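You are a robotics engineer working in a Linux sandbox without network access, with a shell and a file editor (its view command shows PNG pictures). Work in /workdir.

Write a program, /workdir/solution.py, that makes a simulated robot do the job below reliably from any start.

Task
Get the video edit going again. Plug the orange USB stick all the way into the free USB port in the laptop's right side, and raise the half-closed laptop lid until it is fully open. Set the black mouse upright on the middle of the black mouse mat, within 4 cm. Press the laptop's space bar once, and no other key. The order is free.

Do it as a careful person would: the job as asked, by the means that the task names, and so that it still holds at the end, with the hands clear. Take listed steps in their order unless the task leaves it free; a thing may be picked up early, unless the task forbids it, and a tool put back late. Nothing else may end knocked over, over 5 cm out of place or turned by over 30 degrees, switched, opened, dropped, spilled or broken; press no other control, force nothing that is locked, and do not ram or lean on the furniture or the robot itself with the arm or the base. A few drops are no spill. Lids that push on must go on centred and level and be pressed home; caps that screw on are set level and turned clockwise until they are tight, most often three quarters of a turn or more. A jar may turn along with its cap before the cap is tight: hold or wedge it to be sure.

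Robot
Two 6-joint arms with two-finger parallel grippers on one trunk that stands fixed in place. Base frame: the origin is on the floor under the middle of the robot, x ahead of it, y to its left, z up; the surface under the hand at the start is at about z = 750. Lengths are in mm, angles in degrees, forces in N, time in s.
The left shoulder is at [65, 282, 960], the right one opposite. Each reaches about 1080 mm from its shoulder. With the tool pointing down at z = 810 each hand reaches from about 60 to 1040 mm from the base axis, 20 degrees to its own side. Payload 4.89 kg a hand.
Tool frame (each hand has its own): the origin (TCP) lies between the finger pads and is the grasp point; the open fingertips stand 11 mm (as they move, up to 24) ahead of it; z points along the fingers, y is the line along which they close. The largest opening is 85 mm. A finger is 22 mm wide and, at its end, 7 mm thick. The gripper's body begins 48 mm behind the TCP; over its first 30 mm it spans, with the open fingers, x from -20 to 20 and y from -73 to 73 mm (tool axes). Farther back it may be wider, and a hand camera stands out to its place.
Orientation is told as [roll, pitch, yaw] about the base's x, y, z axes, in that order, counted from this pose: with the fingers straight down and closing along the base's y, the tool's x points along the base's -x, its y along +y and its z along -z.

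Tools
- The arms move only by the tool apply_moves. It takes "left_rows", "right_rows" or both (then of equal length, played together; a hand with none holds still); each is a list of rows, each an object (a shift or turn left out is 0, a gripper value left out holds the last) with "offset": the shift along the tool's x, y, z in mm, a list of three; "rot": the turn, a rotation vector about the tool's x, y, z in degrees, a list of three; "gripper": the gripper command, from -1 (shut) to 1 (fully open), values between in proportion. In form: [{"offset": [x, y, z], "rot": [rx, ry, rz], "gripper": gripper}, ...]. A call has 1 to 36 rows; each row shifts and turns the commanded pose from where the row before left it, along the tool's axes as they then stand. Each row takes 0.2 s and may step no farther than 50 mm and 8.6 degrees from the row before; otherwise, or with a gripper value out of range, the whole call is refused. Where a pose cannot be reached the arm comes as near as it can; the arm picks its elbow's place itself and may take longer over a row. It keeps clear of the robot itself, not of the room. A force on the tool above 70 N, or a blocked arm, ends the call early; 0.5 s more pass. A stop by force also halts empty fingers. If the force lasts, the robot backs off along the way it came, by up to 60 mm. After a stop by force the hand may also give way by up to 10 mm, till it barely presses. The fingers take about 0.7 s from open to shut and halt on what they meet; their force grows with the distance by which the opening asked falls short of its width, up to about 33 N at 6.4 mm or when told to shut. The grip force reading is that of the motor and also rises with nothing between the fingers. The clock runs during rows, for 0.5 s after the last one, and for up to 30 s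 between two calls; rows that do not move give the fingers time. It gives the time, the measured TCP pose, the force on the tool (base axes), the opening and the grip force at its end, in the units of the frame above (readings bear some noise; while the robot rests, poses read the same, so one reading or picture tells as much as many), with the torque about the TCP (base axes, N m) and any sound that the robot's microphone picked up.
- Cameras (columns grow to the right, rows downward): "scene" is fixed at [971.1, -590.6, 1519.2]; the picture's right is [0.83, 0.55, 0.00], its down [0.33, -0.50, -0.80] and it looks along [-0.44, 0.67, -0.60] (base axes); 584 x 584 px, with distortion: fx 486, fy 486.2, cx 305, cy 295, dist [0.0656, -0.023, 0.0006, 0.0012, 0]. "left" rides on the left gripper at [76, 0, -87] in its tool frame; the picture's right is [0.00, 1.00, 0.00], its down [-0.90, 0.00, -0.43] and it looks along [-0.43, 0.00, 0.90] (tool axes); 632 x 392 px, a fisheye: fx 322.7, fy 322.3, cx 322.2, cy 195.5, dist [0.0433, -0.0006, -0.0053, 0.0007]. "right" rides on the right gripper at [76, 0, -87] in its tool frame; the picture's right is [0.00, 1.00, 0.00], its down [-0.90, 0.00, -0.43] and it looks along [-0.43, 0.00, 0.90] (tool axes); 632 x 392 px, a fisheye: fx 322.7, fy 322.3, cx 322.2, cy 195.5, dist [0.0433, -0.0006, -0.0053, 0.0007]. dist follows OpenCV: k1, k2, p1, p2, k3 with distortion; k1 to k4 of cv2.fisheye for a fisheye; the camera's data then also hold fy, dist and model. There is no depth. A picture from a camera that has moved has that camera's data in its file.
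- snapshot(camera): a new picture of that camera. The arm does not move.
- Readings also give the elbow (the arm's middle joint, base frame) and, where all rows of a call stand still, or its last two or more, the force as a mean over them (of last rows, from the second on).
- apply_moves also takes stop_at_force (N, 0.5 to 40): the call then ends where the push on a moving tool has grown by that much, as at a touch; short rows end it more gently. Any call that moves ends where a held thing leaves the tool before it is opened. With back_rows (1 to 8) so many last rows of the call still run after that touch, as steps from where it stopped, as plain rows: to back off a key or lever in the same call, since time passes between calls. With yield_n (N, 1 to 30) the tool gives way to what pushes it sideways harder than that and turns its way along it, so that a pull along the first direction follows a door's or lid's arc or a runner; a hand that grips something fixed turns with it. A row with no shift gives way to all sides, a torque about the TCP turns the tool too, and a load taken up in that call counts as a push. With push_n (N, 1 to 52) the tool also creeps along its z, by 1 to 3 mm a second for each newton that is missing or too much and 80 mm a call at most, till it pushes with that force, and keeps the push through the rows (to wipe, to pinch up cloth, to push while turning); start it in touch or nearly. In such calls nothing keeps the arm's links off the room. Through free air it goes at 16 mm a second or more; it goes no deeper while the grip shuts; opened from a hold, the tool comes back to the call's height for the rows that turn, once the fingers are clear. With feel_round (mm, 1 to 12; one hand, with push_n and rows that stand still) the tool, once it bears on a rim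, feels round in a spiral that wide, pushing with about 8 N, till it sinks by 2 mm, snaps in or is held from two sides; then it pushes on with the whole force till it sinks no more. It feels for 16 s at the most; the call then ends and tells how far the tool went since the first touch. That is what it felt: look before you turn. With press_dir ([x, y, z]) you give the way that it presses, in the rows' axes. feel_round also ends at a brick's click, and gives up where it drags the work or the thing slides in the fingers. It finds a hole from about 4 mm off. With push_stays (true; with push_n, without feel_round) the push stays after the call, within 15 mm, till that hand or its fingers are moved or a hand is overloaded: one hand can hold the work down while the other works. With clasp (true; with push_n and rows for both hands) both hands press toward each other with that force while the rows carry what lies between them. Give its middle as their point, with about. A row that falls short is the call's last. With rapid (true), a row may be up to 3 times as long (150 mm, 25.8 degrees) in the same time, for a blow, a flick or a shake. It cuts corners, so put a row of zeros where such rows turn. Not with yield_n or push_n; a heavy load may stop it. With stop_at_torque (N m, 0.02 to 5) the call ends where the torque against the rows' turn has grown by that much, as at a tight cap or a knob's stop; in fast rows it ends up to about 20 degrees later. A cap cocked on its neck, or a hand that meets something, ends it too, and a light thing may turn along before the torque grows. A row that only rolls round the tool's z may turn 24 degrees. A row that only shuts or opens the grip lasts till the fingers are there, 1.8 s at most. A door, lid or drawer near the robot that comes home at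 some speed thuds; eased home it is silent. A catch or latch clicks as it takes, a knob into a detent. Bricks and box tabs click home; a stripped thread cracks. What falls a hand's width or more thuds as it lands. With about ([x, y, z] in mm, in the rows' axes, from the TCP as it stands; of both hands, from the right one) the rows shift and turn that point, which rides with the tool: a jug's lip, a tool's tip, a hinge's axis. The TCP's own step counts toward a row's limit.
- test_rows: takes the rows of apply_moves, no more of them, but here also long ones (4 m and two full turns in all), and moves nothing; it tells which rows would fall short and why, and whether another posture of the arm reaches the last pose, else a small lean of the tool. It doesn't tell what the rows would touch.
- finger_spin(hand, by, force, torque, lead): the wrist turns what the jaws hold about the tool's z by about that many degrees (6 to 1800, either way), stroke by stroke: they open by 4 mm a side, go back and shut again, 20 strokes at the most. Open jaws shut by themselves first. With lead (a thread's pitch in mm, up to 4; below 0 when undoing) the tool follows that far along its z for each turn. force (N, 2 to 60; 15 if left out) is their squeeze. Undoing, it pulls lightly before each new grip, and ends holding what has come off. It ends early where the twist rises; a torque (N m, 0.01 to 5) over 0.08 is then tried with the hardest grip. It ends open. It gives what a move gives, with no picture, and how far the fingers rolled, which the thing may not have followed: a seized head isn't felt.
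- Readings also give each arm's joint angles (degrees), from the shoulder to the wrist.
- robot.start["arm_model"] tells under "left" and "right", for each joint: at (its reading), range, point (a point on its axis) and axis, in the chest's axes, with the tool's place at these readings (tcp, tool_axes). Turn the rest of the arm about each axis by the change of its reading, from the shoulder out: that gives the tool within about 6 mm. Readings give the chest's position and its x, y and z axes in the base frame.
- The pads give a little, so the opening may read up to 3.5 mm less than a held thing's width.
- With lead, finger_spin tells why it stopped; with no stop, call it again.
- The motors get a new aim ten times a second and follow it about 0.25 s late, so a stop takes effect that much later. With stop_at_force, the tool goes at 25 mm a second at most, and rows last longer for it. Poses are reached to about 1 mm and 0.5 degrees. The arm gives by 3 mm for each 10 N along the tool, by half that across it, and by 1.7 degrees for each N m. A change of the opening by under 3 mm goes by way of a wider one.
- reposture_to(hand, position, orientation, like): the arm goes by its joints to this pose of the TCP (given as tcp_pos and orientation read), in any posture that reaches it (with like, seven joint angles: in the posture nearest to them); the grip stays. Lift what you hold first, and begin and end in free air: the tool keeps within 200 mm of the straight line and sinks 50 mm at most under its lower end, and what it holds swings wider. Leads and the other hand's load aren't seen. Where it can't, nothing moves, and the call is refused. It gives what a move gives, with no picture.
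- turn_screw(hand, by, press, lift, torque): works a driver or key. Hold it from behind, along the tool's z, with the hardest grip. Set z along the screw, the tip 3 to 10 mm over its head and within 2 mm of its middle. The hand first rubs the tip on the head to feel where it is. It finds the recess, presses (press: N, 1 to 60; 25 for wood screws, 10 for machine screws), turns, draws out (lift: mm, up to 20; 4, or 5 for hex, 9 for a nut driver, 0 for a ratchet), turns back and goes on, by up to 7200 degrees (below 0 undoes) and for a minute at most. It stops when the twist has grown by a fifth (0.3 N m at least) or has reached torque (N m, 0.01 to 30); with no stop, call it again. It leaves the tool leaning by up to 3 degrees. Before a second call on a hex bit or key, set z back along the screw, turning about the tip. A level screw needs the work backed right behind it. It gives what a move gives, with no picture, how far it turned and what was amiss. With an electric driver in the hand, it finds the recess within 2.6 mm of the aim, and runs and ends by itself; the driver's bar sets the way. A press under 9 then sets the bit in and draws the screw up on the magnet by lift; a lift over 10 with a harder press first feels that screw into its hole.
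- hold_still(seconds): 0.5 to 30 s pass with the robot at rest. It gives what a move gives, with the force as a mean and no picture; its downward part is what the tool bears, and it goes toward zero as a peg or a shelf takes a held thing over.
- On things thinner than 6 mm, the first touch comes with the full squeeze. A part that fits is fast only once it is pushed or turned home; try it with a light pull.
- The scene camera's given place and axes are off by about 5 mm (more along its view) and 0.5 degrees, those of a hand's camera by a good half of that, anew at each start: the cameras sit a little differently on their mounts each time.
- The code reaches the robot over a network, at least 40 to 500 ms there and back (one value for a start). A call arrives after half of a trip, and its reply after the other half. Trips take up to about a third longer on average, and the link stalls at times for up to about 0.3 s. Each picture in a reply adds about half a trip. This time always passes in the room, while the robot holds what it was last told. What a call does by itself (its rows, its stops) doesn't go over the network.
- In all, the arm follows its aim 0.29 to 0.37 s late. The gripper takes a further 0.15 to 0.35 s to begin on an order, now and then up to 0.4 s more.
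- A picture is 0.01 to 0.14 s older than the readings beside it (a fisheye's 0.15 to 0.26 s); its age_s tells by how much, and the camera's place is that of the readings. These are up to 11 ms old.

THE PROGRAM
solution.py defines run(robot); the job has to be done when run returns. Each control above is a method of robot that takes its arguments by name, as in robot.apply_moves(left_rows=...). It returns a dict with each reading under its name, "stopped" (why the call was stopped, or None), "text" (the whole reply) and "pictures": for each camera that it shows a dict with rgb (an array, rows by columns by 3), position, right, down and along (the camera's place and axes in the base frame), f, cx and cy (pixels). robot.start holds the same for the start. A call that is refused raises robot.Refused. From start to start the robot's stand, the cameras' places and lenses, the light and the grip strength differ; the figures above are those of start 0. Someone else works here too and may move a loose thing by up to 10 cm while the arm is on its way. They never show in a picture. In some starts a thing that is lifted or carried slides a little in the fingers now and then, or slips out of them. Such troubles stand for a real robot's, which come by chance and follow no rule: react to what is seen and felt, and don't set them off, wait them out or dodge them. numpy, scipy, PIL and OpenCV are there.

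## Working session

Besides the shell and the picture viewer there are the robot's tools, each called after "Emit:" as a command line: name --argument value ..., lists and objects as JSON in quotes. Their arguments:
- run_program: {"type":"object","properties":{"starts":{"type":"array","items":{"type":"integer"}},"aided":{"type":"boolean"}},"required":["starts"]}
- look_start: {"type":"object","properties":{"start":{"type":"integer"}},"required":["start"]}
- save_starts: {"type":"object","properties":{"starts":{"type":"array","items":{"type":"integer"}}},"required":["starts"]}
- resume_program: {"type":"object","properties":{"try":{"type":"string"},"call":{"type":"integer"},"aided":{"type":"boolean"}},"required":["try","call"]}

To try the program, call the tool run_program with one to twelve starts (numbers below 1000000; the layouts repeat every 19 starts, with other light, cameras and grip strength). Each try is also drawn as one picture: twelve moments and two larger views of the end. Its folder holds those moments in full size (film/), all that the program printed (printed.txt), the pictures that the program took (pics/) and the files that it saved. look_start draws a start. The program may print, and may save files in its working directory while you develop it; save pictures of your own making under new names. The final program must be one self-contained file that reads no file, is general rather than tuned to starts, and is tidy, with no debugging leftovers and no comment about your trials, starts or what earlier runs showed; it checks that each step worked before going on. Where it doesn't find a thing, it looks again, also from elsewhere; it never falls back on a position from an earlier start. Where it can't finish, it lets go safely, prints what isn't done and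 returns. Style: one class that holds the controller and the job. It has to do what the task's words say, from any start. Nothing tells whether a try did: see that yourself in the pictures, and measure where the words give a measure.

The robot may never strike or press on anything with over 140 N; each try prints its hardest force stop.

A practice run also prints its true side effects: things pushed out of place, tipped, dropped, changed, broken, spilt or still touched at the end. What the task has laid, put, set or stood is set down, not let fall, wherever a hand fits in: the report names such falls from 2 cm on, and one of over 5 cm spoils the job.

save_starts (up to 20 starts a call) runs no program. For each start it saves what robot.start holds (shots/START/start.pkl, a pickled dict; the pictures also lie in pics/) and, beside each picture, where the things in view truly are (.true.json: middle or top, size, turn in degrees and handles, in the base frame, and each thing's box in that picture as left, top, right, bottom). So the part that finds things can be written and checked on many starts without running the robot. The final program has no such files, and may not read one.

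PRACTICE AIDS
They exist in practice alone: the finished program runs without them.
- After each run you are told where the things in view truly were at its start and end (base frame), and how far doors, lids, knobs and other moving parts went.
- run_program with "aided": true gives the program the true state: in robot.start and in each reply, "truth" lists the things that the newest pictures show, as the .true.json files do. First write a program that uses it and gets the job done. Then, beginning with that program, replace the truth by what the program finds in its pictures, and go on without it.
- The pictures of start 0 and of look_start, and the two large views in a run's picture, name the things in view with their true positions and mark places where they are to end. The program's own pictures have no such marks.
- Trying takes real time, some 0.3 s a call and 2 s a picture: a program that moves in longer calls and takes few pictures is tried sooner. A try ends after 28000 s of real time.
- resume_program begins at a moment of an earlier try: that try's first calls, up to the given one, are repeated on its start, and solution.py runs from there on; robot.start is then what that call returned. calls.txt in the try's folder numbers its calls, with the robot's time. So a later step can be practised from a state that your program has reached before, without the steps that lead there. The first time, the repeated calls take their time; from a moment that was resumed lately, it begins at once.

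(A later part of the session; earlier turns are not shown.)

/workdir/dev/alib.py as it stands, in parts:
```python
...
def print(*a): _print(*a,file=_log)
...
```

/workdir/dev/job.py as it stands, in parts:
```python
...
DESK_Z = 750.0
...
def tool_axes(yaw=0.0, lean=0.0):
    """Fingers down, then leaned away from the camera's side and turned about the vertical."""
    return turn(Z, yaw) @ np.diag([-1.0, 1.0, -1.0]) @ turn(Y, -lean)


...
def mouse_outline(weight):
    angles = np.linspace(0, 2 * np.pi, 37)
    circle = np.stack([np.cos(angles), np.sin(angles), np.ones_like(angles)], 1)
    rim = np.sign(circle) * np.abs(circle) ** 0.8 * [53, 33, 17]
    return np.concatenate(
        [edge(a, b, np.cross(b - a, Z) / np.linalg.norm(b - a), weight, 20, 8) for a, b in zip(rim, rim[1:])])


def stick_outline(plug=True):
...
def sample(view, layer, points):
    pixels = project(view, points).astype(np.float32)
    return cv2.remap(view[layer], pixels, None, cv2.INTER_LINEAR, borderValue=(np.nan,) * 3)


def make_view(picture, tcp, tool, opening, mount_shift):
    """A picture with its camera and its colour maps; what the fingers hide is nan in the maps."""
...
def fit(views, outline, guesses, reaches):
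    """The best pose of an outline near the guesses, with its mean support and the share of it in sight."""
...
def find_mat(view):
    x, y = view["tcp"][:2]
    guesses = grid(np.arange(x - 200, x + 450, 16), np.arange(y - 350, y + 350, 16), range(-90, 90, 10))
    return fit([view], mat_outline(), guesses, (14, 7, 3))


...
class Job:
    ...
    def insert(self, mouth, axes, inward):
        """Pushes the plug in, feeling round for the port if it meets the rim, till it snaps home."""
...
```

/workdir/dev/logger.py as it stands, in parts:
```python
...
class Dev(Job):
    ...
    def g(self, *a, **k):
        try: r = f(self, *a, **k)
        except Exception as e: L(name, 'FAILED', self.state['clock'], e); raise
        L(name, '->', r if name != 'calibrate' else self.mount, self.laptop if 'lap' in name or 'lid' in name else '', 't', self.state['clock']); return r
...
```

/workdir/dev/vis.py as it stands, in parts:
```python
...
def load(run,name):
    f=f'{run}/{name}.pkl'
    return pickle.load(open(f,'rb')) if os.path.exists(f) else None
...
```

```bash
cd /workdir; sed -n 420,666p dev/job.py
```

```text
            height = low if steady else high
        raise RuntimeError(f"the {name} does not keep still")

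    def grip_yaw(self, pose, period):
        """The yaw nearest to a thing's heading that the right wrist reaches there."""
        x, y = pose[:2] - RIGHT_SHOULDER
        arm_yaw = np.degrees(np.arctan2(y, x))
        return arm_yaw + np.clip(wrap(pose[2] - arm_yaw, period), -WRIST_RANGE, WRIST_RANGE)

    # The laptop

    def deck_axes(self):
        return turn(Z, self.laptop[2]) @ DECK_AXES

    def on_deck(self, point):
        return np.append(self.laptop[:2], DESK_Z + DECK_HEIGHT) + self.deck_axes() @ point

    def measure_laptop(self):
        """Fits the open laptop's deck from right above it, after a new search if it isn't where it was."""
        for _ in range(2):
            if self.laptop is None:
                self.laptop = self.search(LEFT, find_laptop, "laptop", 0.55)
            views = []
            for spot in ((-25, 0, 160), (-35, -100, 125)):
                self.swing(LEFT, self.on_deck(spot), self.laptop[2], opening=85)
                views.append(self.look(LEFT))
            nearby = self.laptop + grid(range(-18, 19, 6), range(-18, 19, 6), (-3, 0, 3))
            found = fit(views, deck_outline(20), nearby, (4, 2, 1))
            self.laptop = found.pose if found.quality > 0.6 else None
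            if self.laptop is not None:
                return
        raise RuntimeError("the laptop's deck is not in sight")

    def open_lid(self):
        """Lifts the lid from below with a fingertip, along its arc, till the hinge's stop is felt."""
        self.laptop = self.search(LEFT, find_laptop, "laptop", 0.55)
        views = [self.look(LEFT)]
        self.swing(LEFT, self.on_deck((-170, 0, 180)), self.laptop[2], lean=30)
        found = fit(views + [self.look(LEFT)], deck_outline(-20), self.laptop, (8, 4, 2, 1.2))
        require(found.quality > 0.5, "the laptop is no longer where it was")
        self.laptop = found.pose

        hinge, level = self.on_deck(HINGE), turn(Z, self.laptop[2])
        axes = tool_axes(self.laptop[2], 60)
        fingertip = axes @ [-11, 0, tip_reach(0)]

        def on_arc(angle):
            return hinge + level @ turn(Y, angle) @ (-LID_HOOK_RADIUS * X) - fingertip, axes

        def reached():
            x, _, z = level.T @ (self.position(LEFT) + fingertip - hinge)
            return np.degrees(np.arctan2(z, -x))

        self.move(LEFT, (hinge + level @ [-306, 0, 61], axes), opening=0)
        self.move(LEFT, on_arc(10))
        self.move(LEFT, *map(on_arc, range(14, 115, 4)), step=20)
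        for _ in range(3):
            touched = self.move(LEFT, *map(on_arc, np.arange(reached() + 0.5, 130, 0.5)), stop_at_force=2.5)
            if not touched or reached() > LID_OPEN_ANGLE:
                break
        require(touched and reached() > LID_OPEN_ANGLE, "the lid's stop was not felt")
        self.shift(LEFT, level @ [-50, 0, 30])

    def hold_laptop(self):
        """Holds the laptop down by its palm rest; gives how much higher the deck is than it was thought."""
        up, axes = self.deck_axes()[:, 2], self.deck_axes() @ tool_axes()
        rest = self.on_deck(PALM_REST) + tip_reach(0) * up
        self.move(LEFT, (rest + 60 * up, axes), opening=0)
        self.move(LEFT, (rest + 9 * up, axes), step=20)
        require(self.shift(LEFT, -16 * up, step=1, stop_at_force=3), "the palm rest was not felt")
        rise = (self.position(LEFT) - rest) @ up
        self.play(LEFT, [{}] * 3, push_n=15, push_stays=True)
        return rise

    def press_space(self):
        """One brisk tap with a single fingertip corner, which lets the key cross its switching point cleanly."""
        self.measure_laptop()
        up, axes = self.deck_axes()[:, 2], self.deck_axes() @ turn(X, 20) @ tool_axes(25, 28)
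        corner = min(grid((-11, 11), (-7, 7), [tip_reach(0)]) @ axes.T, key=lambda point: point @ up)
        key = self.on_deck(SPACE_BAR) - corner
        self.move(LEFT, (key + 50 * up, axes), opening=0)
        self.move(LEFT, (key + 20 * up, axes))
        require(self.opening(LEFT) < 3, "the fingers did not shut")
        self.settle(LEFT, key + 6 * up, axes, tolerance=1.0)
        self.sounds.clear()
        down = -axes.T @ up
        rows = [{"offset": (5 * down).tolist()}] * 5 + [{"offset": (-20 * down).tolist()}]
        self.play(LEFT, rows, stop_at_force=3, back_rows=1)
        clicks = self.sounds.count("click")
        require(clicks, "the space bar did not click")
        if clicks > 1:
            print(f"Not done as asked: the space bar clicked {clicks} times.")

    # The stick

    def pick_stick(self):
        """Grips the stick with the fingertips down on the desk; gives where the plug's root is in the tool."""
        stick = self.search(RIGHT, find_stick, "stick", 0.52, near=self.let_go_at)
        stick = self.close_in(find_stick, "stick", stick, (100, 38), STICK_OPENING, 360)
        place = np.append(stick[:2], DESK_Z + tip_reach(STICK_OPENING))
        self.settle(RIGHT, place + 12 * Z, tool_axes(self.grip_yaw(stick, 360)), tolerance=1.5)
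        require(self.shift(RIGHT, -18 * Z, step=1.5, stop_at_force=3), "the desk was not felt")
        require(self.position(RIGHT)[2] < place[2] + 5, "the fingers came down on something")
        self.take_hold(STICK_WIDTHS, "stick")
        root = find_plug_root(self.look(RIGHT))
        require(root is not None and abs(root + STICK_BODY) < 6, "the stick lies badly in the fingers")
        return root

    def plug_stick(self):
        self.measure_laptop()
        rise = self.hold_laptop()
        root = self.pick_stick()
        axes, inward = self.deck_axes() @ tool_axes(90), self.deck_axes()[:, 1]
        tip = np.array([root - (STICK_TIP - STICK_BODY), 0, tip_reach(17) - STICK_THICKNESS / 2])
        mouth = self.on_deck(np.add(USB_PORT, rise * Z)) - axes @ tip

        self.shift(RIGHT, CARRY_HEIGHT * Z)
        self.check_hold(STICK_WIDTHS, "stick")
        if np.linalg.norm(mouth - self.position(RIGHT)) > 130:
            abreast = self.on_deck((DECK_FRONT - 10, -DECK_SIDE - 90, 0))
            self.carry(abreast[:2], self.laptop[2] + 90)
        elif abs(self.yaw(RIGHT) - self.laptop[2] - 90) > 20:
            self.carry((mouth - 40 * inward)[:2], self.laptop[2] + 90)
        self.move(RIGHT, (mouth - 22 * inward, axes))
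        try:
            slide = self.measure_slide(root)
            if slide and not self.regripped:
                self.regripped = True
                raise RuntimeError("the stick slid in the fingers")
            self.insert(mouth - slide * axes[:, 2], axes, inward)
        except RuntimeError:
            self.shift(RIGHT, -25 * inward, step=5)
            self.move(RIGHT, (mouth - 55 * inward, axes))
            raise
        self.release_stick(root)

    def carry(self, place, yaw):
        """Moves what the right hand holds to a place, keeping it just over the desk."""
        start, first_yaw = self.position(RIGHT), self.yaw(RIGHT)
        way = np.append(place - start[:2], 0)
        self.move(RIGHT, *[(start + way * part, tool_axes(first_yaw + (yaw - first_yaw) * part))
                           for part in (1 / 3, 2 / 3, 1)], step=30)

    def measure_slide(self, root):
        """How far the stick has sunk in the fingers since it was gripped."""
        self.check_hold(STICK_WIDTHS, "stick")
        now = find_plug_root(self.look(RIGHT))
        require(now is not None and now - root < 6, "the stick hangs loosely in the fingers")
        return now - root if now - root > 1.5 else 0.0

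    def insert(self, mouth, axes, inward):
        """Pushes the plug in, feeling round for the port if it meets the rim, till it snaps home."""
        def push(force):
            self.play(RIGHT, [{"offset": [-1.2, 0, 0]}] * 18, stop_at_force=force)
            self.check_hold(STICK_WIDTHS, "stick")

        self.sounds.clear()
        for round_, radius in enumerate((3, 5)):
            self.settle(RIGHT, mouth - 6 * inward, axes)
            push(14)
            if "snap" not in self.sounds and (round_ or (self.position(RIGHT) - mouth) @ inward < 3):
                self.play(RIGHT, [{}] * 3, push_n=10, press_dir=[-1, 0, 0], feel_round=radius)
                self.check_hold(STICK_WIDTHS, "stick")
            push(20)
            if "snap" in self.sounds:
                return
            self.shift(RIGHT, -12 * inward, step=3)
        raise RuntimeError("the plug did not snap into the port")

    def release_stick(self, root):
        """Lets go of the seated stick and checks that it stays there."""
        axes = self.aim[RIGHT]
        body = self.position(RIGHT) + axes @ [root + STICK_BODY, 0, tip_reach(17) - STICK_THICKNESS / 2]
        self.grip(RIGHT, STICK_OPENING)
        self.holding = False
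        self.shift(RIGHT, -50 * axes[:, 2], step=20)
        outline = stick_outline(plug=False)
        outline[:, 0, 2] += body[2] - STICK_THICKNESS / 2 - DESK_Z
        found = fit([self.look(RIGHT)], outline, [*body[:2], self.laptop[2] + 90], (3, 2, 1))
        require(found.quality > 0.4 and np.hypot(*(found.pose - body)[:2]) < 5, "the stick did not stay in the port")

    # The mouse

    def set_mouse(self):
        mat = self.search(RIGHT, find_mat, "mouse mat", 0.6)

        def find(view):
            return find_mouse(view, mat)

        mouse = self.search(RIGHT, find, "mouse", 0.55)
        mouse = self.close_in(find, "mouse", mouse, (150, 65), 85, 180)
        place = np.append(mouse[:2], DESK_Z + MOUSE_GRIP_HEIGHT)
        self.settle(RIGHT, place + 40 * Z, tool_axes(self.grip_yaw(mouse, 180)), tolerance=2.0)
        require(not self.move(RIGHT, (place, self.aim[RIGHT]), step=5, stop_at_force=5),
                "the fingers came down on something")
        self.take_hold(MOUSE_WIDTHS, "mouse")
        self.shift(RIGHT, CARRY_HEIGHT * Z)
        self.check_hold(MOUSE_WIDTHS, "mouse")
        self.carry(mat[:2], self.yaw(RIGHT))
        self.check_hold(MOUSE_WIDTHS, "mouse")
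        self.set_down()

        self.swing(RIGHT, np.append(mat[:2] - [30, 0], DESK_Z + 190), opening=85)
        view = self.look(RIGHT)
        mat = find_mat(view).pose
        found = find_mouse_on_mat(view, mat)
        require(found.quality > 0.5 and np.hypot(*(found.pose - mat)[:2]) < 25, "the mouse is not on the mat's middle")

    # The whole job

    def park(self):
        for hand, side in ((LEFT, 1), (RIGHT, -1)):
            self.swing(hand, np.array([500, side * 200, DESK_Z + 350]))

    def attempt(self, step, hands, tries):
        """Runs a step till it works, taking the hands up after each go; tells whether it worked."""
        for _ in range(tries):
            try:
                step()
                done = True
            except (RuntimeError, self.robot.Refused) as trouble:
                print(f"{step.__name__}: {trouble}")
                done = False
            for hand in hands:
                try:
                    self.withdraw(hand)
                except (RuntimeError, self.robot.Refused) as trouble:
                    print(f"withdrawing the {hand} hand: {trouble}")
            if done:
                return True
        return False

    def run(self):
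        lid_open = self.attempt(self.open_lid, [LEFT], 3)
        done = {
            "open the lid": lid_open,
            "plug in the stick": lid_open and self.attempt(self.plug_stick, [RIGHT, LEFT], 6),
            "set the mouse on its mat": self.attempt(self.set_mouse, [RIGHT], 5),
            "press the space bar": lid_open and self.attempt(self.press_space, [LEFT], 2),
        }
        self.attempt(self.park, [], 1)
        missing = [name for name, worked in done.items() if not worked]
        print(f"Not done: {', '.join(missing)}." if missing else "All four steps are done.")


def run(robot):
    Job(robot).run()
```

```bash
cd /workdir; for s in 16 17; do echo == $s; cut -c1-260 runs/027_start$s/log.txt | sed -n '/^open_lid/,$p'; done
```

```text
== 16
open_lid -> None [764.9 197.6  -0.2] t 33.6
  look 6 left 39.1 [706.1 197.5 940.1] usb stick [537.0, -100.0, 754.0] 90.0/90 computer  [435.0, -250.0, 761.0] -90.0/0 laptop [766.0, 200.0, 781.0] -90.0/12
  look 7 left 41.2 [707.5  97.2 904.8] usb stick [537.0, -100.0, 754.0] 90.0/90 computer  [435.0, -250.0, 761.0] -90.0/0
    fit n=83 [763.9 198.4  -0.1] q 0.86 s 1.00
measure_laptop -> None [763.9 198.4  -0.1] t 41.2
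  play left 49.4 {'stop_at_force': 3} [693.8 312.4 800.2] [-0.1, -12.1, 0.0] w 0.2 [] stopped in row 12 (left hand): the force on the tool changed by as much as was asked; the commanded pose now l []
  play left 51.0 {'push_n': 15, 'push_stays': True} [693.9 312.3 800.1] [-0.1, -12.0, 0.0] w 0.2 []  []
hold_laptop -> 0.2819998911337265 [763.9 198.4  -0.1] t 51.0
  look 8 right 54.1 [469.9 -60.1 999.8] usb stick [537.0, -100.0, 754.0] 90.0/90 computer  [435.0, -250.0, 761.0] -90.0/0
  look 9 right 56.3 [ 489.1 -100.8 1001.6] usb stick [537.0, -100.0, 754.0] 90.0/90 computer  [435.0, -250.0, 761.0] -90.0/0
  look 10 right 60.3 [ 491.  -138.9 1088.3] usb stick [537.0, -100.0, 754.0] 90.0/90 computer  [435.0, -250.0, 761.0] -90.0/0
    fit n=40 [538.4 -99.7 183. ] q 0.63 s 1.00
  look 11 right 68.2 [539.5 -98.4 850.7] usb stick [537.0, -100.0, 754.0] 90.0/90 computer  [435.0, -250.0, 761.0] -90.0/0
    fit n=40 [543.1 -98.  180.8] q 0.86 s 1.00
  look 12 right 71.5 [543.4 -99.  788.3] usb stick [537.0, -100.0, 754.0] 90.0/90 computer  [435.0, -250.0, 761.0] -90.0/0
    fit n=40 [543.2 -98.4 180.4] q 0.85 s 1.00
close_in -> [543.2 -98.4 180.4]  t 71.5
  play right 76.8 {'stop_at_force': 3} [541.9 -98.9 773.3] [0.1, 0.0, -179.6] w 34.3 [] stopped in row 11 (right hand): the force on the tool changed by as much as was asked; the commanded pose now  []
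  look 13 right 78.6 [541.5 -98.8 774.2] usb stick [536.0, -99.0, 754.0] 91.0/90 computer  [435.0, -250.0, 761.0] -90.0/0
pick_stick -> -18.59999999999978  t 78.6
  look 14 right 86.4 [773.1 -29.  806.8] usb stick [777.0, -24.0, 787.0] 0.0/90 right usb [776.0, 26.0, 787.0] 0.0/90 computer  [435.0, -250.0, 761.0] -90.0/0
measure_slide -> 0.0 [763.9 198.4  -0.1] t 86.4
  play right 93.9 {'stop_at_force': 14} [771.   -9.4 807.2] [-12.0, 0.2, 90.0] w 16.7 [] stopped in row 11 (right hand): the force on the tool changed by as much as was asked; the commanded pose now  []
  play right 110.3 {'push_n': 10, 'press_dir': [-1, 0, 0], 'feel_round': 3} [773.2   0.3 807.6] [-15.5, 1.8, 88.3] w 16.7 ['snap'] stopped in row 3 (right hand): it sank and bears again, or is held from two sides; the commanded pose is now t []
  play right 112.8 {'stop_at_force': 20} [773.6   1.4 807.8] [-15.6, 2.1, 88.4] w 16.7 [] stopped in row 9 (right hand): the force on the tool changed by as much as was asked; the commanded pose now l []
insert -> None  t 112.8
  look 15 right 116.1 [760.6   3.3 856. ] usb stick [779.0, 6.0, 788.0] -1.0/88 computer  [435.0, -250.0, 761.0] -90.0/0
    fit n=30 [780.2   0.8  89.4] q 0.82 s 1.00
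release_stick -> None  t 116.1
  look 16 right 124.2 [ 491.2 -140.2 1091.7] usb stick [779.0, 6.0, 788.0] 0.0/88 computer  [435.0, -250.0, 761.0] -90.0/0
    fit n=54 [ 696.6 -151.4   -8.5] q 0.94 s 1.00
  look 17 right 127.2 [ 489.  -140.9 1089. ] usb stick [779.0, 6.0, 788.0] 0.0/88 computer  [435.0, -250.0, 761.0] -90.0/0
    fit n=36 [ 431.8 -250.1   -0.4] q 0.84 s 1.00
  look 18 right 130.6 [ 429.8 -249.3  899.7] usb stick [779.0, 6.0, 788.0] 0.0/88 computer  [435.0, -250.0, 761.0] -90.0/0
    fit n=36 [ 431.  -250.5   -0.4] q 0.87 s 1.00
  look 19 right 133.7 [ 432.8 -248.8  813.6] usb stick [779.0, 6.0, 788.0] 0.0/88 computer  [435.0, -250.0, 761.0] -90.0/0
    fit n=36 [ 431.6 -250.    -0. ] q 0.85 s 1.00
close_in -> [ 431.6 -250.    -0. ]  t 133.7
  play right 138.7 {'stop_at_force': 5} [ 430.6 -250.2  773.2] [0.4, 0.2, 0.2] w 84.8 []  []
  play right 149.7 {'stop_at_force': 3} [ 698.3 -151.9  776.7] [0.3, 0.4, 0.2] w 64.8 [] stopped in row 8 (right hand): the force on the tool changed by as much as was asked; the commanded pose now l []
  look 20 right 153.8 [ 668.3 -149.5  940. ] usb stick [779.0, 6.0, 788.0] 0.0/88 computer  [703.0, -152.0, 764.0] -90.0/0
    fit n=54 [ 698.5 -149.5   -8.4] q 0.92 s 0.93
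    fit n=36 [ 698.5 -156.7   -5.7] q 0.54 s 1.00
set_mouse -> None  t 153.8
  look 21 left 159.7 [706.6 198.1 940.9] usb stick [779.0, 6.0, 788.0] 0.0/88 computer  [703.0, -152.0, 764.0] -90.0/0 laptop [767.0, 201.0, 781.0] -90.0/12
  look 22 left 161.8 [702.   98.3 902.7] usb stick [779.0, 6.0, 788.0] 0.0/88 computer  [703.0, -152.0, 764.0] -90.0/0
    fit n=83 [765.5 199.4   0.3] q 0.85 s 1.00
measure_laptop -> None [765.5 199.4   0.3] t 161.8
  play left 172.1 {'stop_at_force': 3, 'back_rows': 1} [746.6 203.7 831. ] [18.3, -46.5, 16.0] w 0.0 ['click']  []
press_space -> None  t 172.1
mount {'left': array([-3.1,  1.3,  3. ]), 'right': array([-1.2, -0.6,  3.3])}
== 17
open_lid -> None [766.1 246.9  -0.4] t 35.2
  look 6 left 40.8 [710.  248.6 939.2] usb stick [537.0, -50.0, 754.0] 90.0/90 computer  [435.0, -200.0, 761.0] -90.0/0 laptop [766.0, 250.0, 781.0] -90.0/12
  look 7 left 43.5 [703.6 147.9 906.8] usb stick [537.0, -50.0, 754.0] 90.0/90 computer  [435.0, -200.0, 761.0] -90.0/0
    fit n=83 [764.1 248.5  -0.1] q 0.77 s 1.00
measure_laptop -> None [764.1 248.5  -0.1] t 43.5
  play left 51.9 {'stop_at_force': 3} [695.9 364.9 801. ] [-0.2, -12.0, -0.1] w 0.0 [] stopped in row 10 (left hand): the force on the tool changed by as much as was asked; the commanded pose now l []
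  play left 53.5 {'push_n': 15, 'push_stays': True} [696.  364.9 800.9] [-0.1, -11.9, -0.1] w 0.0 []  []
hold_laptop -> 0.6896143957568978 [764.1 248.5  -0.1] t 53.5
  look 8 right 56.4 [470.7 -59.9 998.8] usb stick [537.0, -50.0, 754.0] 90.0/90 computer  [435.0, -200.0, 761.0] -90.0/0
  look 9 right 58.8 [ 490.4  -99.9 1002. ] usb stick [537.0, -50.0, 754.0] 90.0/90 computer  [435.0, -200.0, 761.0] -90.0/0
  look 10 right 63.5 [ 489.7 -140.7 1089.1] usb stick [537.0, -50.0, 754.0] 90.0/90 computer  [435.0, -200.0, 761.0] -90.0/0
    fit n=40 [540.9 -51.3 178.9] q 0.65 s 1.00
  look 11 right 71.3 [541.5 -50.2 851.4] usb stick [537.0, -50.0, 754.0] 90.0/90 computer  [435.0, -200.0, 761.0] -90.0/0
    fit n=40 [541.9 -50.4 181.5] q 0.87 s 1.00
  look 12 right 74.9 [539.4 -51.8 786.9] usb stick [537.0, -50.0, 754.0] 90.0/90 computer  [435.0, -200.0, 761.0] -90.0/0
    fit n=40 [542.4 -50.4 180.4] q 0.87 s 1.00
close_in -> [542.4 -50.4 180.4]  t 74.9
  play right 80.5 {'stop_at_force': 3} [543.5 -49.7 773.3] [-0.1, 0.1, -179.8] w 34.2 [] stopped in row 10 (right hand): the force on the tool changed by as much as was asked; the commanded pose now  []
  look 13 right 82.3 [544.3 -50.  774.1] usb stick [537.0, -50.0, 754.0] 90.0/90 computer  [435.0, -200.0, 761.0] -90.0/0
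pick_stick -> -21.699999999999825  t 82.3
  look 14 right 90.6 [772.   16.5 807.6] usb stick [776.0, 24.0, 788.0] 0.0/90 right usb [776.0, 76.0, 787.0] 0.0/90 computer  [435.0, -200.0, 761.0] -90.0/0
measure_slide -> 0.0 [764.1 248.5  -0.1] t 90.6
  play right 99.0 {'stop_at_force': 14} [771.3  38.2 809.6] [-11.8, 0.3, 90.0] w 16.8 [] stopped in row 12 (right hand): the force on the tool changed by as much as was asked; the commanded pose now  []
  play right 114.2 {'push_n': 10, 'press_dir': [-1, 0, 0], 'feel_round': 3} [774.3  48.5 808.1] [-15.4, 2.1, 90.1] w 17.3 ['snap'] stopped in row 3 (right hand): it sank and bears again, or is held from two sides; the commanded pose is now t []
  play right 117.0 {'stop_at_force': 20} [774.6  49.6 808.3] [-15.3, 2.5, 89.8] w 16.5 [] stopped in row 9 (right hand): the force on the tool changed by as much as was asked; the commanded pose now l []
insert -> None  t 117.0
  look 15 right 120.4 [761.4  51.1 857.6] usb stick [780.0, 56.0, 788.0] 0.0/87 computer  [435.0, -200.0, 761.0] -90.0/0
    fit n=30 [779.3  51.3  89.3] q 0.75 s 1.00
release_stick -> None  t 120.4
  look 16 right 129.3 [ 491.9 -140.7 1089.9] usb stick [780.0, 56.0, 788.0] 0.0/87 computer  [435.0, -200.0, 761.0] -90.0/0
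    fit n=54 [699.5 -99.7  -8.3] q 0.94 s 0.87
  look 17 right 132.7 [ 489.8 -140.7 1088.8] usb stick [780.0, 56.0, 788.0] 0.0/87 computer  [435.0, -200.0, 761.0] -90.0/0
    fit n=36 [ 434.6 -199.5   -1.3] q 0.86 s 1.00
  look 18 right 136.3 [ 435.5 -197.5  900.5] usb stick [780.0, 56.0, 788.0] 0.0/87 computer  [435.0, -200.0, 761.0] -90.0/0
    fit n=36 [ 431.9 -199.5   -0.4] q 0.86 s 1.00
  look 19 right 139.8 [ 429.7 -199.7  813.7] usb stick [780.0, 56.0, 788.0] 0.0/87 computer  [435.0, -200.0, 761.0] -90.0/0
    fit n=36 [ 431.3 -199.3   -1.3] q 0.84 s 1.00
close_in -> [ 431.3 -199.3   -1.3]  t 139.8
  play right 145.1 {'stop_at_force': 5} [ 432.6 -200.1  774.8] [0.2, 0.1, -1.3] w 85.0 []  []
  play right 156.5 {'stop_at_force': 3} [698.9 -98.8 778.3] [0.2, 0.1, -1.3] w 65.4 [] stopped in row 8 (right hand): the force on the tool changed by as much as was asked; the commanded pose now l []
  look 20 right 160.5 [ 670.1 -100.3  940. ] usb stick [780.0, 56.0, 788.0] 0.0/87 computer  [701.0, -99.0, 764.0] -90.0/0
    fit n=54 [700.3 -99.3  -8.6] q 0.91 s 0.94
    fit n=36 [ 698.7 -101.7    2.3] q 0.66 s 1.00
set_mouse -> None  t 160.5
  look 21 left 166.9 [706.7 247.9 940.3] usb stick [780.0, 56.0, 788.0] 0.0/87 computer  [701.0, -99.0, 764.0] -90.0/0 laptop [768.0, 251.0, 781.0] -90.0/12
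  look 22 left 169.3 [703.5 149.5 908.3] usb stick [780.0, 56.0, 788.0] 0.0/87 computer  [701.0, -99.0, 764.0] -90.0/0
    fit n=83 [766.1 249.9   0.4] q 0.76 s 1.00
measure_laptop -> None [766.1 249.9   0.4] t 169.3
  play left 181.2 {'stop_at_force': 3, 'back_rows': 1} [746.6 253.7 831.7] [17.9, -46.3, 16.6] w 0.0 ['click']  []
press_space -> None  t 181.2
mount {'left': array([ 1.7,  5.2, -1.6]), 'right': array([ 1.2,  4.8, -1.9])}
```

```bash
cd /workdir; for d in runs/026_start* runs/027_start*; do echo == $d; grep -E "measure_laptop|FAILED|stop_at_force': (14|20)|feel_round|measure_slide|pick_stick|back_rows" $d/log.txt | sed -e 's/stopped in row.*//' | cut -c1-200; grep -A1 -E "look" $d/log.txt | grep -E "n=(30|40|36|54)" | awk '{printf "%s:%s ", $2, $(NF-2)}'; echo; done
```

```text
== runs/026_start3
measure_laptop -> None [813.  250.    0.1] t 40.2
pick_stick -> -19.799999999999798  t 84.9
measure_slide -> 0.0 [813.  250.    0.1] t 92.0
  play right 99.1 {'stop_at_force': 14} [822.8  48.6 807.4] [-11.7, 0.5, 89.7] w 16.8 ['snap'] 
  play right 101.6 {'stop_at_force': 20} [822.7  48.8 807.5] [-12.0, 0.7, 89.6] w 16.8 [] 
measure_laptop -> None [813.4 249.2  -0.1] t 154.2
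  play left 164.2 {'stop_at_force': 3, 'back_rows': 1} [793.7 253.  830.7] [18.1, -46.4, 15.8] w 0.1 ['click']  []
n=40:0.61 n=40:0.88 n=40:0.83 n=40:0.85 n=40:0.82 n=30:0.75 n=54:0.93 n=36:0.86 n=36:0.86 n=36:0.85 n=54:0.92 
== runs/026_start5
measure_laptop -> None [763.  249.8  -0.2] t 35.9
pick_stick -> -22.69999999999984  t 69.3
measure_slide -> 0.0 [763.  249.8  -0.2] t 75.3
  play right 82.8 {'stop_at_force': 14} [769.4  39.1 807. ] [-11.9, 0.0, 90.0] w 16.7 [] 
  play right 97.7 {'push_n': 10, 'press_dir': [-1, 0, 0], 'feel_round': 3} [770.2  46.3 808.3] [-10.8, 2.1, 89.1] w 16.7 [] 
  play right 100.6 {'stop_at_force': 20} [772.4  50.4 808.6] [-10.9, 2.4, 88.9] w 17.3 ['snap'] 
measure_laptop -> None [763.8 251.4  -0.6] t 146.1
  play left 154.7 {'stop_at_force': 3, 'back_rows': 1} [744.3 255.5 830.1] [18.0, -46.1, 15.5] w 0.2 ['click']  []
n=40:0.65 n=40:0.86 n=40:0.86 n=30:0.59 n=54:0.95 n=36:0.88 n=36:0.89 n=36:0.85 n=54:0.92 
== runs/027_start1
measure_laptop -> None [764.5 199.2   0.1] t 37.7
pick_stick -> -19.8999999999998  t 72.6
measure_slide -> 0.0 [764.5 199.2   0.1] t 80.0
  play right 83.9 {'stop_at_force': 14} [773.8 -10.5 807.7] [-12.0, 0.3, 89.9] w 16.5 [] 
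  play right 93.2 {'push_n': 10, 'press_dir': [-1, 0, 0], 'feel_round': 3} [769.9  -5.  808.4] [-13.0, 2.6, 89.3] w 16.5 [] 
  play right 96.4 {'stop_at_force': 20} [770.2  -0.1 808.5] [-13.1, 3.1, 88.9] w 16.5 ['snap'] 
measure_laptop -> None [763.7 199.6  -0.1] t 141.8
  play left 149.9 {'stop_at_force': 3, 'back_rows': 1} [745.6 203.6 831. ] [18.1, -46.5, 15.9] w 0.0 ['click']  []
n=40:0.57 n=40:0.84 n=40:0.85 n=30:0.85 n=54:0.94 n=36:0.84 n=36:0.86 n=36:0.84 n=54:0.93 
== runs/027_start14
measure_laptop -> None [763.4 249.1   0. ] t 40.2
pick_stick -> -23.599999999999852  t 77.0
measure_slide -> 0.0 [763.4 249.1   0. ] t 84.7
  play right 92.0 {'stop_at_force': 14} [772.3  45.5 808. ] [-11.9, 0.5, 89.7] w 17.0 ['snap'] 
  play right 94.8 {'stop_at_force': 20} [772.7  45.8 807.9] [-12.2, 0.5, 89.5] w 17.0 [] 
measure_laptop -> None [764.2 248.3  -0.2] t 142.6
  play left 152.3 {'stop_at_force': 3, 'back_rows': 1} [745.9 253.  832.2] [17.9, -46.5, 16.1] w 0.0 ['click']  []
n=40:0.69 n=40:0.87 n=40:0.85 n=30:0.45 n=54:0.95 n=36:0.88 n=36:0.88 n=36:0.85 n=54:0.92 
== runs/027_start15
measure_laptop -> None [813.3 250.5  -0.2] t 37.5
pick_stick -> -20.199999999999804  t 71.4
measure_slide -> 0.0 [813.3 250.5  -0.2] t 78.4
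  play right 85.4 {'stop_at_force': 14} [821.2  38.7 807.3] [-11.9, 0.1, 89.8] w 16.9 [] 
  play right 95.7 {'push_n': 10, 'press_dir': [-1, 0, 0], 'feel_round': 3} [822.3  47.6 808.5] [-13.1, 3.0, 89.3] w 16.9 [] 
  play right 98.2 {'stop_at_force': 20} [823.   49.3 808.4] [-12.8, 3.3, 89.2] w 16.9 ['snap'] 
measure_laptop -> None [814.3 250.9  -0.4] t 141.5
  play left 150.3 {'stop_at_force': 3, 'back_rows': 1} [794.1 254.6 831.7] [17.7, -46.4, 16.0] w 0.1 ['click']  []
n=40:0.64 n=40:0.87 n=40:0.86 n=30:0.77 n=54:0.94 n=36:0.88 n=36:0.88 n=36:0.87 n=54:0.93 
== runs/027_start16
measure_laptop -> None [763.9 198.4  -0.1] t 41.2
pick_stick -> -18.59999999999978  t 78.6
measure_slide -> 0.0 [763.9 198.4  -0.1] t 86.4
  play right 93.9 {'stop_at_force': 14} [771.   -9.4 807.2] [-12.0, 0.2, 90.0] w 16.7 [] 
  play right 110.3 {'push_n': 10, 'press_dir': [-1, 0, 0], 'feel_round': 3} [773.2   0.3 807.6] [-15.5, 1.8, 88.3] w 16.7 ['snap'] 
  play right 112.8 {'stop_at_force': 20} [773.6   1.4 807.8] [-15.6, 2.1, 88.4] w 16.7 [] 
measure_laptop -> None [765.5 199.4   0.3] t 161.8
  play left 172.1 {'stop_at_force': 3, 'back_rows': 1} [746.6 203.7 831. ] [18.3, -46.5, 16.0] w 0.0 ['click']  []
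n=40:0.63 n=40:0.86 n=40:0.85 n=30:0.82 n=54:0.94 n=36:0.84 n=36:0.87 n=36:0.85 n=54:0.92 
== runs/027_start17
measure_laptop -> None [764.1 248.5  -0.1] t 43.5
pick_stick -> -21.699999999999825  t 82.3
measure_slide -> 0.0 [764.1 248.5  -0.1] t 90.6
  play right 99.0 {'stop_at_force': 14} [771.3  38.2 809.6] [-11.8, 0.3, 90.0] w 16.8 [] 
  play right 114.2 {'push_n': 10, 'press_dir': [-1, 0, 0], 'feel_round': 3} [774.3  48.5 808.1] [-15.4, 2.1, 90.1] w 17.3 ['snap'] 
  play right 117.0 {'stop_at_force': 20} [774.6  49.6 808.3] [-15.3, 2.5, 89.8] w 16.5 [] 
measure_laptop -> None [766.1 249.9   0.4] t 169.3
  play left 181.2 {'stop_at_force': 3, 'back_rows': 1} [746.6 253.7 831.7] [17.9, -46.3, 16.6] w 0.0 ['click']  []
n=40:0.65 n=40:0.87 n=40:0.87 n=30:0.75 n=54:0.94 n=36:0.86 n=36:0.86 n=36:0.84 n=54:0.91 
== runs/027_start4
measure_laptop -> None [763.9 200.3   0.1] t 36.3
pick_stick -> -17.499999999999766  t 68.7
measure_slide -> 5.000000000000071 [763.9 200.3   0.1] t 75.5
measure_laptop -> None [764.7 199.9  -0.1] t 93.2
pick_stick -> -16.99999999999976  t 118.7
measure_slide -> 0.0 [764.7 199.9  -0.1] t 122.1
  play right 129.8 {'stop_at_force': 14} [772.9  -3.3 807.2] [-12.3, 0.2, 89.9] w 17.4 [] 
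  play right 136.4 {'push_n': 10, 'press_dir': [-1, 0, 0], 'feel_round': 3} [773.6  -0.2 808.4] [-9.5, 2.3, 89.6] w 16.9 ['snap'] 
  play right 138.9 {'stop_at_force': 20} [773.9   1.5 808.5] [-9.5, 2.8, 89.3] w 16.9 [] 
measure_laptop -> None [764.9 200.3  -0.2] t 183.0
  play left 190.6 {'stop_at_force': 3, 'back_rows': 1} [746.3 203.4 830.3] [18.5, -46.5, 15.4] w 0.0 ['click']  []
n=40:0.62 n=40:0.88 n=40:0.84 n=40:0.79 n=40:0.89 n=40:0.87 n=30:0.77 n=54:0.94 n=36:0.86 n=36:0.88 n=36:0.84 n=54:0.93 
== runs/027_start6
measure_laptop -> None [813.5 248.9   0. ] t 37.1
pick_stick -> -18.39999999999978  t 69.1
measure_slide -> 0.0 [813.5 248.9   0. ] t 75.8
  play right 83.6 {'stop_at_force': 14} [822.7  48.8 807.2] [-12.1, -0.3, 89.8] w 16.8 ['snap'] 
  play right 86.5 {'stop_at_force': 20} [823.1  50.6 807.3] [-12.1, 0.4, 89.6] w 16.8 [] 
measure_laptop -> None [814.3 248.9  -0. ] t 128.6
  play left 136.9 {'stop_at_force': 3, 'back_rows': 1} [795.8 253.6 830.6] [18.0, -46.4, 16.1] w 0.0 ['click']  []
n=40:0.59 n=40:0.87 n=40:0.85 n=30:0.81 n=54:0.91 n=36:0.84 n=36:0.86 n=36:0.84 n=54:0.93 
== runs/027_start8
measure_laptop -> None [763.5 250.3   0. ] t 37.8
pick_stick -> -20.499999999999808  t 70.7
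measure_slide -> 1.6000000000000227 [763.5 250.3   0. ] t 77.7
measure_laptop -> None [764.3 250.1  -0.5] t 95.6
pick_stick -> -16.699999999999754  t 120.4
measure_slide -> 0.0 [764.3 250.1  -0.5] t 123.9
  play right 131.1 {'stop_at_force': 14} [770.2  42.8 807.9] [-11.5, 0.4, 89.6] w 16.8 [] 
  play right 137.5 {'push_n': 10, 'press_dir': [-1, 0, 0], 'feel_round': 3} [772.7  47.8 807.8] [-12.1, 1.0, 89.3] w 16.8 [] 
  play right 140.5 {'stop_at_force': 20} [773.1  52.7 808. ] [-11.8, 1.5, 89.2] w 16.8 ['snap'] 
measure_laptop -> None [765.3 250.5  -0.1] t 185.8
  play left 193.7 {'stop_at_force': 3, 'back_rows': 1} [746.1 254.1 830.5] [17.8, -46.4, 16.2] w 0.0 ['click']  []
n=40:0.68 n=40:0.87 n=40:0.86 n=40:0.80 n=40:0.84 n=40:0.88 n=30:0.79 n=54:0.94 n=36:0.87 n=36:0.88 n=36:0.85 n=54:0.91 
```

```bash
cd /workdir; cat dev/tv.py | head -60; cat dev/crop.py; for d in runs/026_start* runs/027_start*; do echo $d $(grep -B1 "n=30" $d/log.txt | head -1 | awk '{print $2}') $(grep -B3 "^set_mouse" $d/log.txt | awk 'NR==1{print $2} NR==3{print $0}'); done
```

```text
from vis import *
import time
from job import *
def V(r,nm,shift=np.zeros(3)):
    d=load(r,nm); h='left' if nm[0]=='L' else 'right'; st=d['st']
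    return make_view(d['pic'],np.array(st[h+'_tcp_pos']),rpy(*st[h+'_orientation']),st[h+'_gripper_width'],shift),d
import sys,cv2,numpy as np
# crop.py out cols scale gamma file:x0,y0,x1,y1 ...
out,cols,sc,g=sys.argv[1],int(sys.argv[2]),float(sys.argv[3]),float(sys.argv[4])
ims=[]
for a in sys.argv[5:]:
    f,*r=a.split(':'); im=cv2.imread(f)
    if r:
        x0,y0,x1,y1=map(int,r[0].split(',')); im=im[y0:y1,x0:x1]
    im=cv2.resize(im.astype(np.float32),None,fx=sc,fy=sc,interpolation=cv2.INTER_CUBIC).clip(0,255)
    im=(255*(im/255)**g).astype(np.uint8)
    cv2.putText(im,f.split('/')[-1][:-4],(5,15),0,0.5,(0,255,0),1); ims.append(im)
H=max(i.shape[0] for i in ims); W=max(i.shape[1] for i in ims)
ims=[np.pad(i,((0,H-i.shape[0]),(0,W-i.shape[1]),(0,0))) for i in ims]
while len(ims)%cols: ims.append(np.zeros_like(ims[0]))
cv2.imwrite(out,np.vstack([np.hstack(ims[j:j+cols]) for j in range(0,len(ims),cols)]))
runs/026_start3 17 n=54 fit n=36 [ 747.1 -102.4 -4.1] q 0.73 s 1.00
runs/026_start5 15 n=54 fit n=36 [ 696.6 -105.7 -3.1] q 0.68 s 1.00
runs/027_start1 15 20 fit n=36 [ 694.3 -151.4 -2.9] q 0.60 s 1.00
runs/027_start14 15 20 fit n=36 [ 691.4 -103.2 -2.1] q 0.74 s 1.00
runs/027_start15 15 20 fit n=36 [ 744. -100.5 -3.6] q 0.59 s 1.00
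runs/027_start16 15 20 fit n=36 [ 698.5 -156.7 -5.7] q 0.54 s 1.00
runs/027_start17 15 20 fit n=36 [ 698.7 -101.7 2.3] q 0.66 s 1.00
runs/027_start4 22 27 fit n=36 [ 696.4 -154.1 -2.9] q 0.68 s 1.00
runs/027_start6 15 20 fit n=36 [ 744.2 -101.5 -2. ] q 0.55 s 1.00
runs/027_start8 22 27 fit n=36 [ 699. -105.4 -2.7] q 0.63 s 1.00
```

```bash
cd /workdir; cat > dev/pv.py <<'E'
import pickle,sys,numpy as np,cv2
sys.path.insert(0,'/workdir/dev')
from job import *
def PV(d,n):
    D=pickle.load(open('/workdir/runs/%s/v%02d.pkl'%(d,n),'rb')); st=D['st']; pic=D['pic']
    h=min(('left','right'),key=lambda h:np.linalg.norm(np.array(st[h+'_tcp_pos'])-pic['position']))
    R=Rotation.from_euler('xyz',st[h+'_orientation'],degrees=True).as_matrix()@tool_axes()
    v=make_view(pic,np.array(st[h+'_tcp_pos']),R,st[h+'_gripper_width'],D['mount'] if D['mount'] is not None else np.zeros(3))
    v['raw']=pic['rgb']; v['truth']={t['name']:t for t in st.get('truth') or []}
    return v
def sheet(ims,cols,out):
    while len(ims)%cols: ims.append(np.zeros_like(ims[0]))
    cv2.imwrite(out,np.vstack([np.hstack(ims[j:j+cols]) for j in range(0,len(ims),cols)])[...,::-1])
E
cat > /tmp/a.py <<'E'
import sys; sys.path.insert(0,'/workdir/dev')
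from pv import *
ims=[]
for d,n in [('027_start14',15),('026_start5',15),('027_start1',15),('027_start17',15)]:
    v=PV(d,n); ims.append(cv2.resize(v['raw'][60:300,160:480],None,fx=2,fy=2))
for d,n in [('027_start16',20),('027_start6',20)]:
    v=PV(d,n); im=(255*(v['raw']/255.)**0.6).astype(np.uint8); ims.append(cv2.resize(im[0:240,160:480],None,fx=2,fy=2))
sheet(ims,2,'/tmp/a.png')
E
python3 /tmp/a.py
```

```text
(no output)
```

View /tmp/a.png

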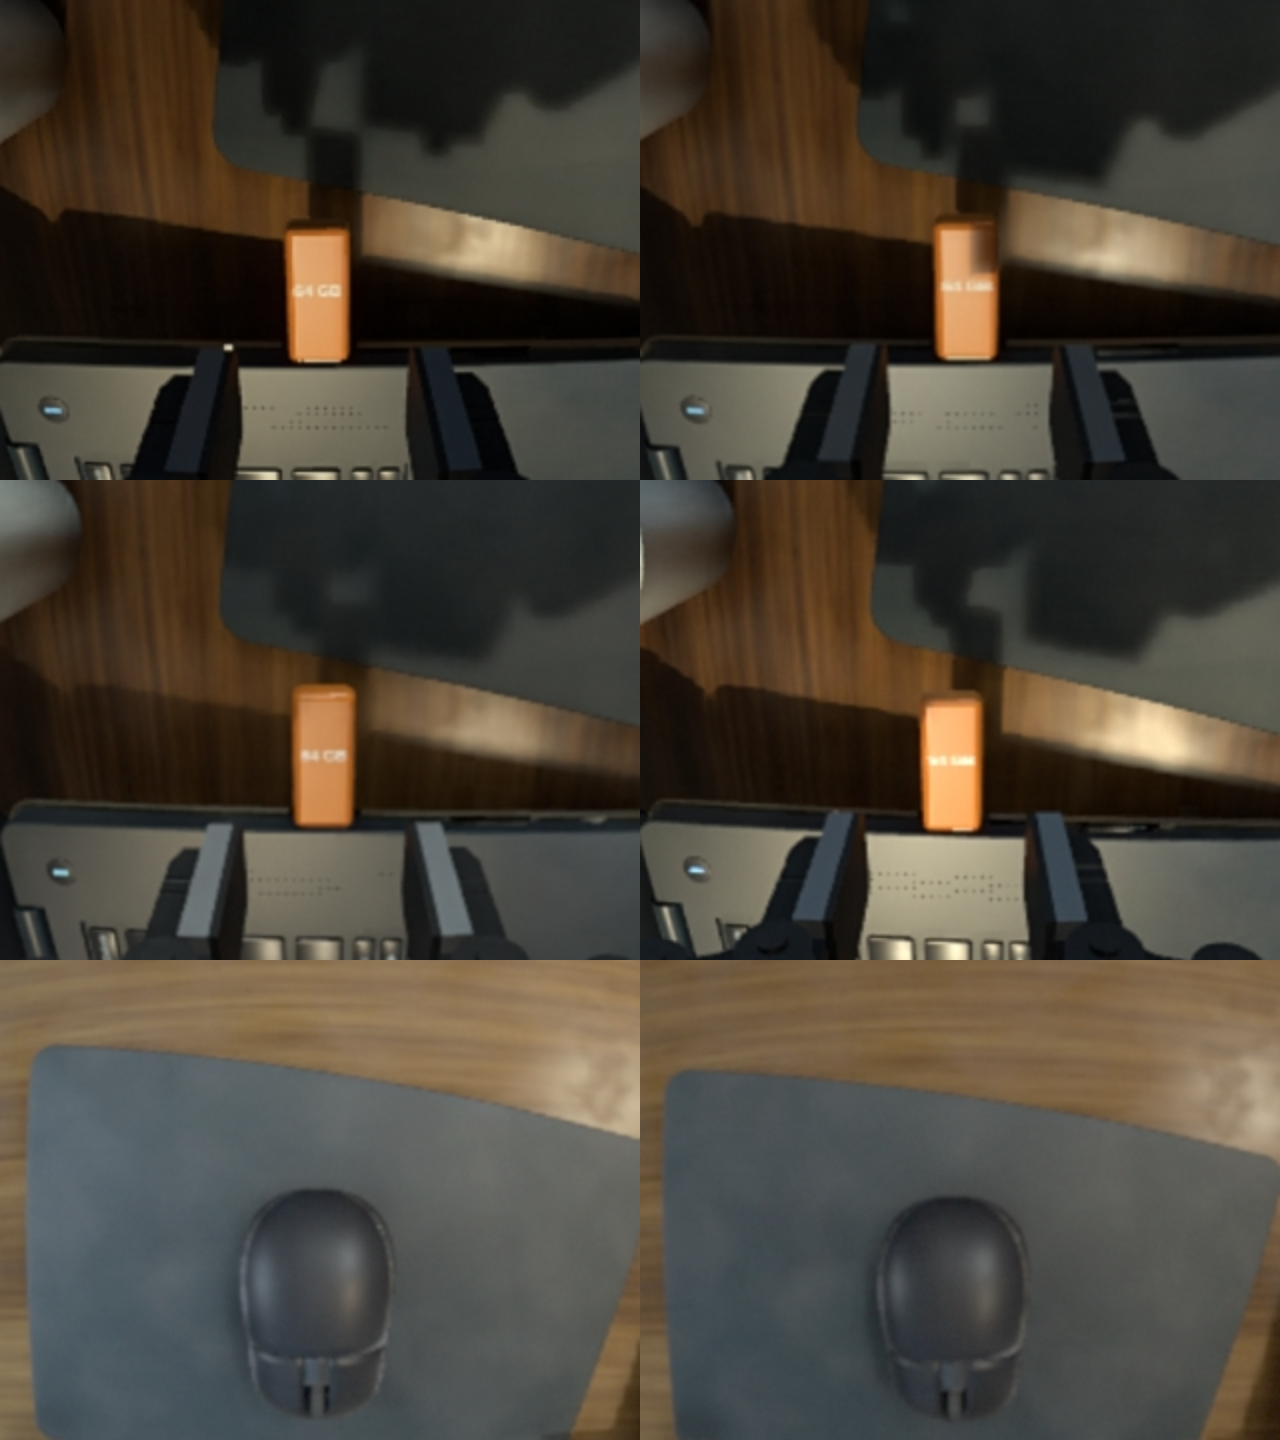

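```bash
cd /workdir; cat > /tmp/a.py <<'E'
import sys; sys.path.insert(0,'/workdir/dev')
from pv import *
np.set_printoptions(suppress=True,precision=2,linewidth=200)
R=[('026_start3',17),('026_start5',15)]+[('027_start%d'%s,22 if s in(4,8) else 15) for s in (1,4,6,8,14,15,16,17)]
for d,n in R:
    v=PV(d,n); t=np.array(v['truth']['usb stick']['centre'],float); body=t-[0,4.75,0]
    out=[]
    for w in [None,(0,-2,0),(-1,-2,0),(0,-1.5,0),(-0.5,-1.5,0)]:
        o=stick_outline(plug=False); o[:,0,2]+=body[2]-4-DESK_Z
        if w: o[:,3]=w
        f=fit([v],o,[*body[:2],90],(3,2,1)); g=fit([v],o,[body[0]+35,body[1]-10,90],(3,2,1))
        out.append('%.2f/%.2f %s'%(f.quality,g.quality,(f.pose-[*body[:2],90]).round(1)))
    print(d,*out,sep=' | ')
print()
for d,n in R:
    v=PV(d,n+5); t=np.array(v['truth']['computer mouse']['centre'],float)
    m=find_mat(v).pose
    # radial profile of the maps about the true outline
    o=mouse_outline((0,0,0)); c=np.array([t[0]-4,t[1],750+3])
    prof=[np.nanmean(sample(v,'maps',(o[:,0]+c+r*o[:,1])[None]),1)[0] for r in (-12,-8,-4,-2,0,2,4,8,12)]
    prof=np.array(prof); print(d,'warm',prof[:,0]-prof[-1,0],'bright',prof[:,2]-prof[-1,2])
E
python3 /tmp/a.py
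```

```text
026_start3 | 0.75/0.07 [-1.  -1.  -2.1] | 0.96/0.05 [-1.2 -1.4 -2.1] | 0.97/0.08 [-1.2 -1.4 -1.6] | 0.92/0.04 [-1.2 -1.6 -1.6] | 0.92/0.05 [-1.2 -1.6 -1.6]
026_start5 | 0.58/0.23 [ 1.2  1.6 -1.6] | 0.94/0.25 [ 0.6  0.6 -0. ] | 0.95/0.26 [0.6 0.6 0. ] | 0.88/0.23 [ 0.6  0.2 -0.5] | 0.89/0.24 [0.6 0.2 0. ]
027_start1 | 0.83/0.30 [ 0.8 -1.4  1.1] | 0.97/0.06 [ 0.8 -1.8  0. ] | 0.98/0.21 [ 0.8 -1.8  0. ] | 0.93/0.10 [ 0.8 -1.8  0. ] | 0.94/0.18 [ 0.8 -1.8  0. ]
027_start4 | 0.75/0.21 [ 1.4 -1.2 -0.5] | 0.94/0.23 [ 0.8 -1.2  0. ] | 0.95/0.24 [ 0.8 -1.2  0.5] | 0.89/0.22 [ 0.8 -1.4  0. ] | 0.90/0.22 [ 0.8 -1.4  0. ]
027_start6 | 0.82/0.22 [-0.2 -0.4  0. ] | 0.96/0.24 [-0.2 -0.8  0. ] | 0.96/0.24 [-0.2 -0.6  0. ] | 0.90/0.21 [-0.2 -1.   0. ] | 0.91/0.23 [-0.2 -0.8  0. ]
027_start8 | 0.79/0.29 [-0.2  0.6  1.1] | 0.97/0.06 [-0.2  0.  -0.5] | 0.98/0.28 [-0.2  0.2  0. ] | 0.92/0.05 [-0.2 -0.6 -0.5] | 0.93/0.15 [-0.2 -0.2 -0.5]
027_start14 | 0.45/0.08 [ 1.6  0.  -0.5] | 0.96/0.10 [ 0.4 -1.  -1.6] | 0.96/0.11 [ 0.4 -0.8  0. ] | 0.91/0.11 [ 0.4 -1.2 -1.1] | 0.92/0.08 [ 0.4 -1.  -0.5]
027_start15 | 0.77/0.07 [ 0.  -0.8 -0.5] | 0.94/0.08 [ 0.  -1.6 -1.1] | 0.95/0.08 [ 0.  -1.4 -1.1] | 0.89/0.06 [ 0.  -1.6 -0.5] | 0.89/0.07 [ 0.  -1.6 -0.5]
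027_start16 | 0.82/0.09 [ 1.2 -0.2 -1.1] | 0.95/0.15 [ 1.2 -1.  -1.6] | 0.96/0.11 [ 1.2 -0.6 -1.6] | 0.90/0.20 [ 1.2 -1.  -1.1] | 0.91/0.10 [ 1.2 -0.8 -1.1]
027_start17 | 0.74/0.19 [-0.4  0.4 -0.5] | 0.90/0.10 [-0.8 -0.6 -1.6] | 0.90/0.09 [-0.6 -0.4 -1.1] | 0.86/0.08 [-0.8 -0.8 -1.1] | 0.86/0.07 [-0.6 -0.6 -0.5]

026_start3 warm [0.05 0.05 0.06 0.06 0.04 0.02 0.01 0.01 0.  ] bright [-0.41 -0.51 -0.57 -0.47 -0.36 -0.23 -0.13 -0.03  0.  ]
026_start5 warm [0.06 0.06 0.06 0.06 0.04 0.01 0.01 0.01 0.  ] bright [-0.44 -0.5  -0.57 -0.49 -0.37 -0.29 -0.14 -0.04  0.  ]
027_start1 warm [0.08 0.08 0.08 0.08 0.05 0.02 0.01 0.01 0.  ] bright [-0.35 -0.41 -0.48 -0.4  -0.28 -0.21 -0.09 -0.04  0.  ]
027_start4 warm [0.04 0.04 0.05 0.05 0.05 0.02 0.01 0.   0.  ] bright [-0.36 -0.46 -0.56 -0.46 -0.34 -0.23 -0.14 -0.05  0.  ]
027_start6 warm [0.08 0.07 0.08 0.08 0.05 0.02 0.01 0.01 0.  ] bright [-0.33 -0.39 -0.44 -0.35 -0.28 -0.22 -0.11 -0.03  0.  ]
027_start8 warm [0.05 0.05 0.05 0.06 0.04 0.02 0.01 0.01 0.  ] bright [-0.38 -0.46 -0.55 -0.45 -0.32 -0.22 -0.13 -0.04  0.  ]
027_start14 warm [0.04 0.03 0.03 0.04 0.03 0.01 0.01 0.01 0.  ] bright [-0.43 -0.54 -0.61 -0.52 -0.39 -0.35 -0.17 -0.05  0.  ]
027_start15 warm [0.05 0.05 0.06 0.05 0.04 0.02 0.01 0.01 0.  ] bright [-0.31 -0.41 -0.45 -0.35 -0.29 -0.2  -0.11 -0.03  0.  ]
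027_start16 warm [0.06 0.06 0.07 0.06 0.04 0.01 0.   0.   0.  ] bright [-0.33 -0.4  -0.42 -0.33 -0.25 -0.22 -0.11 -0.04  0.  ]
027_start17 warm [0.05 0.04 0.04 0.05 0.04 0.02 0.01 0.   0.  ] bright [-0.45 -0.54 -0.63 -0.49 -0.35 -0.17 -0.11 -0.03  0.  ]
```

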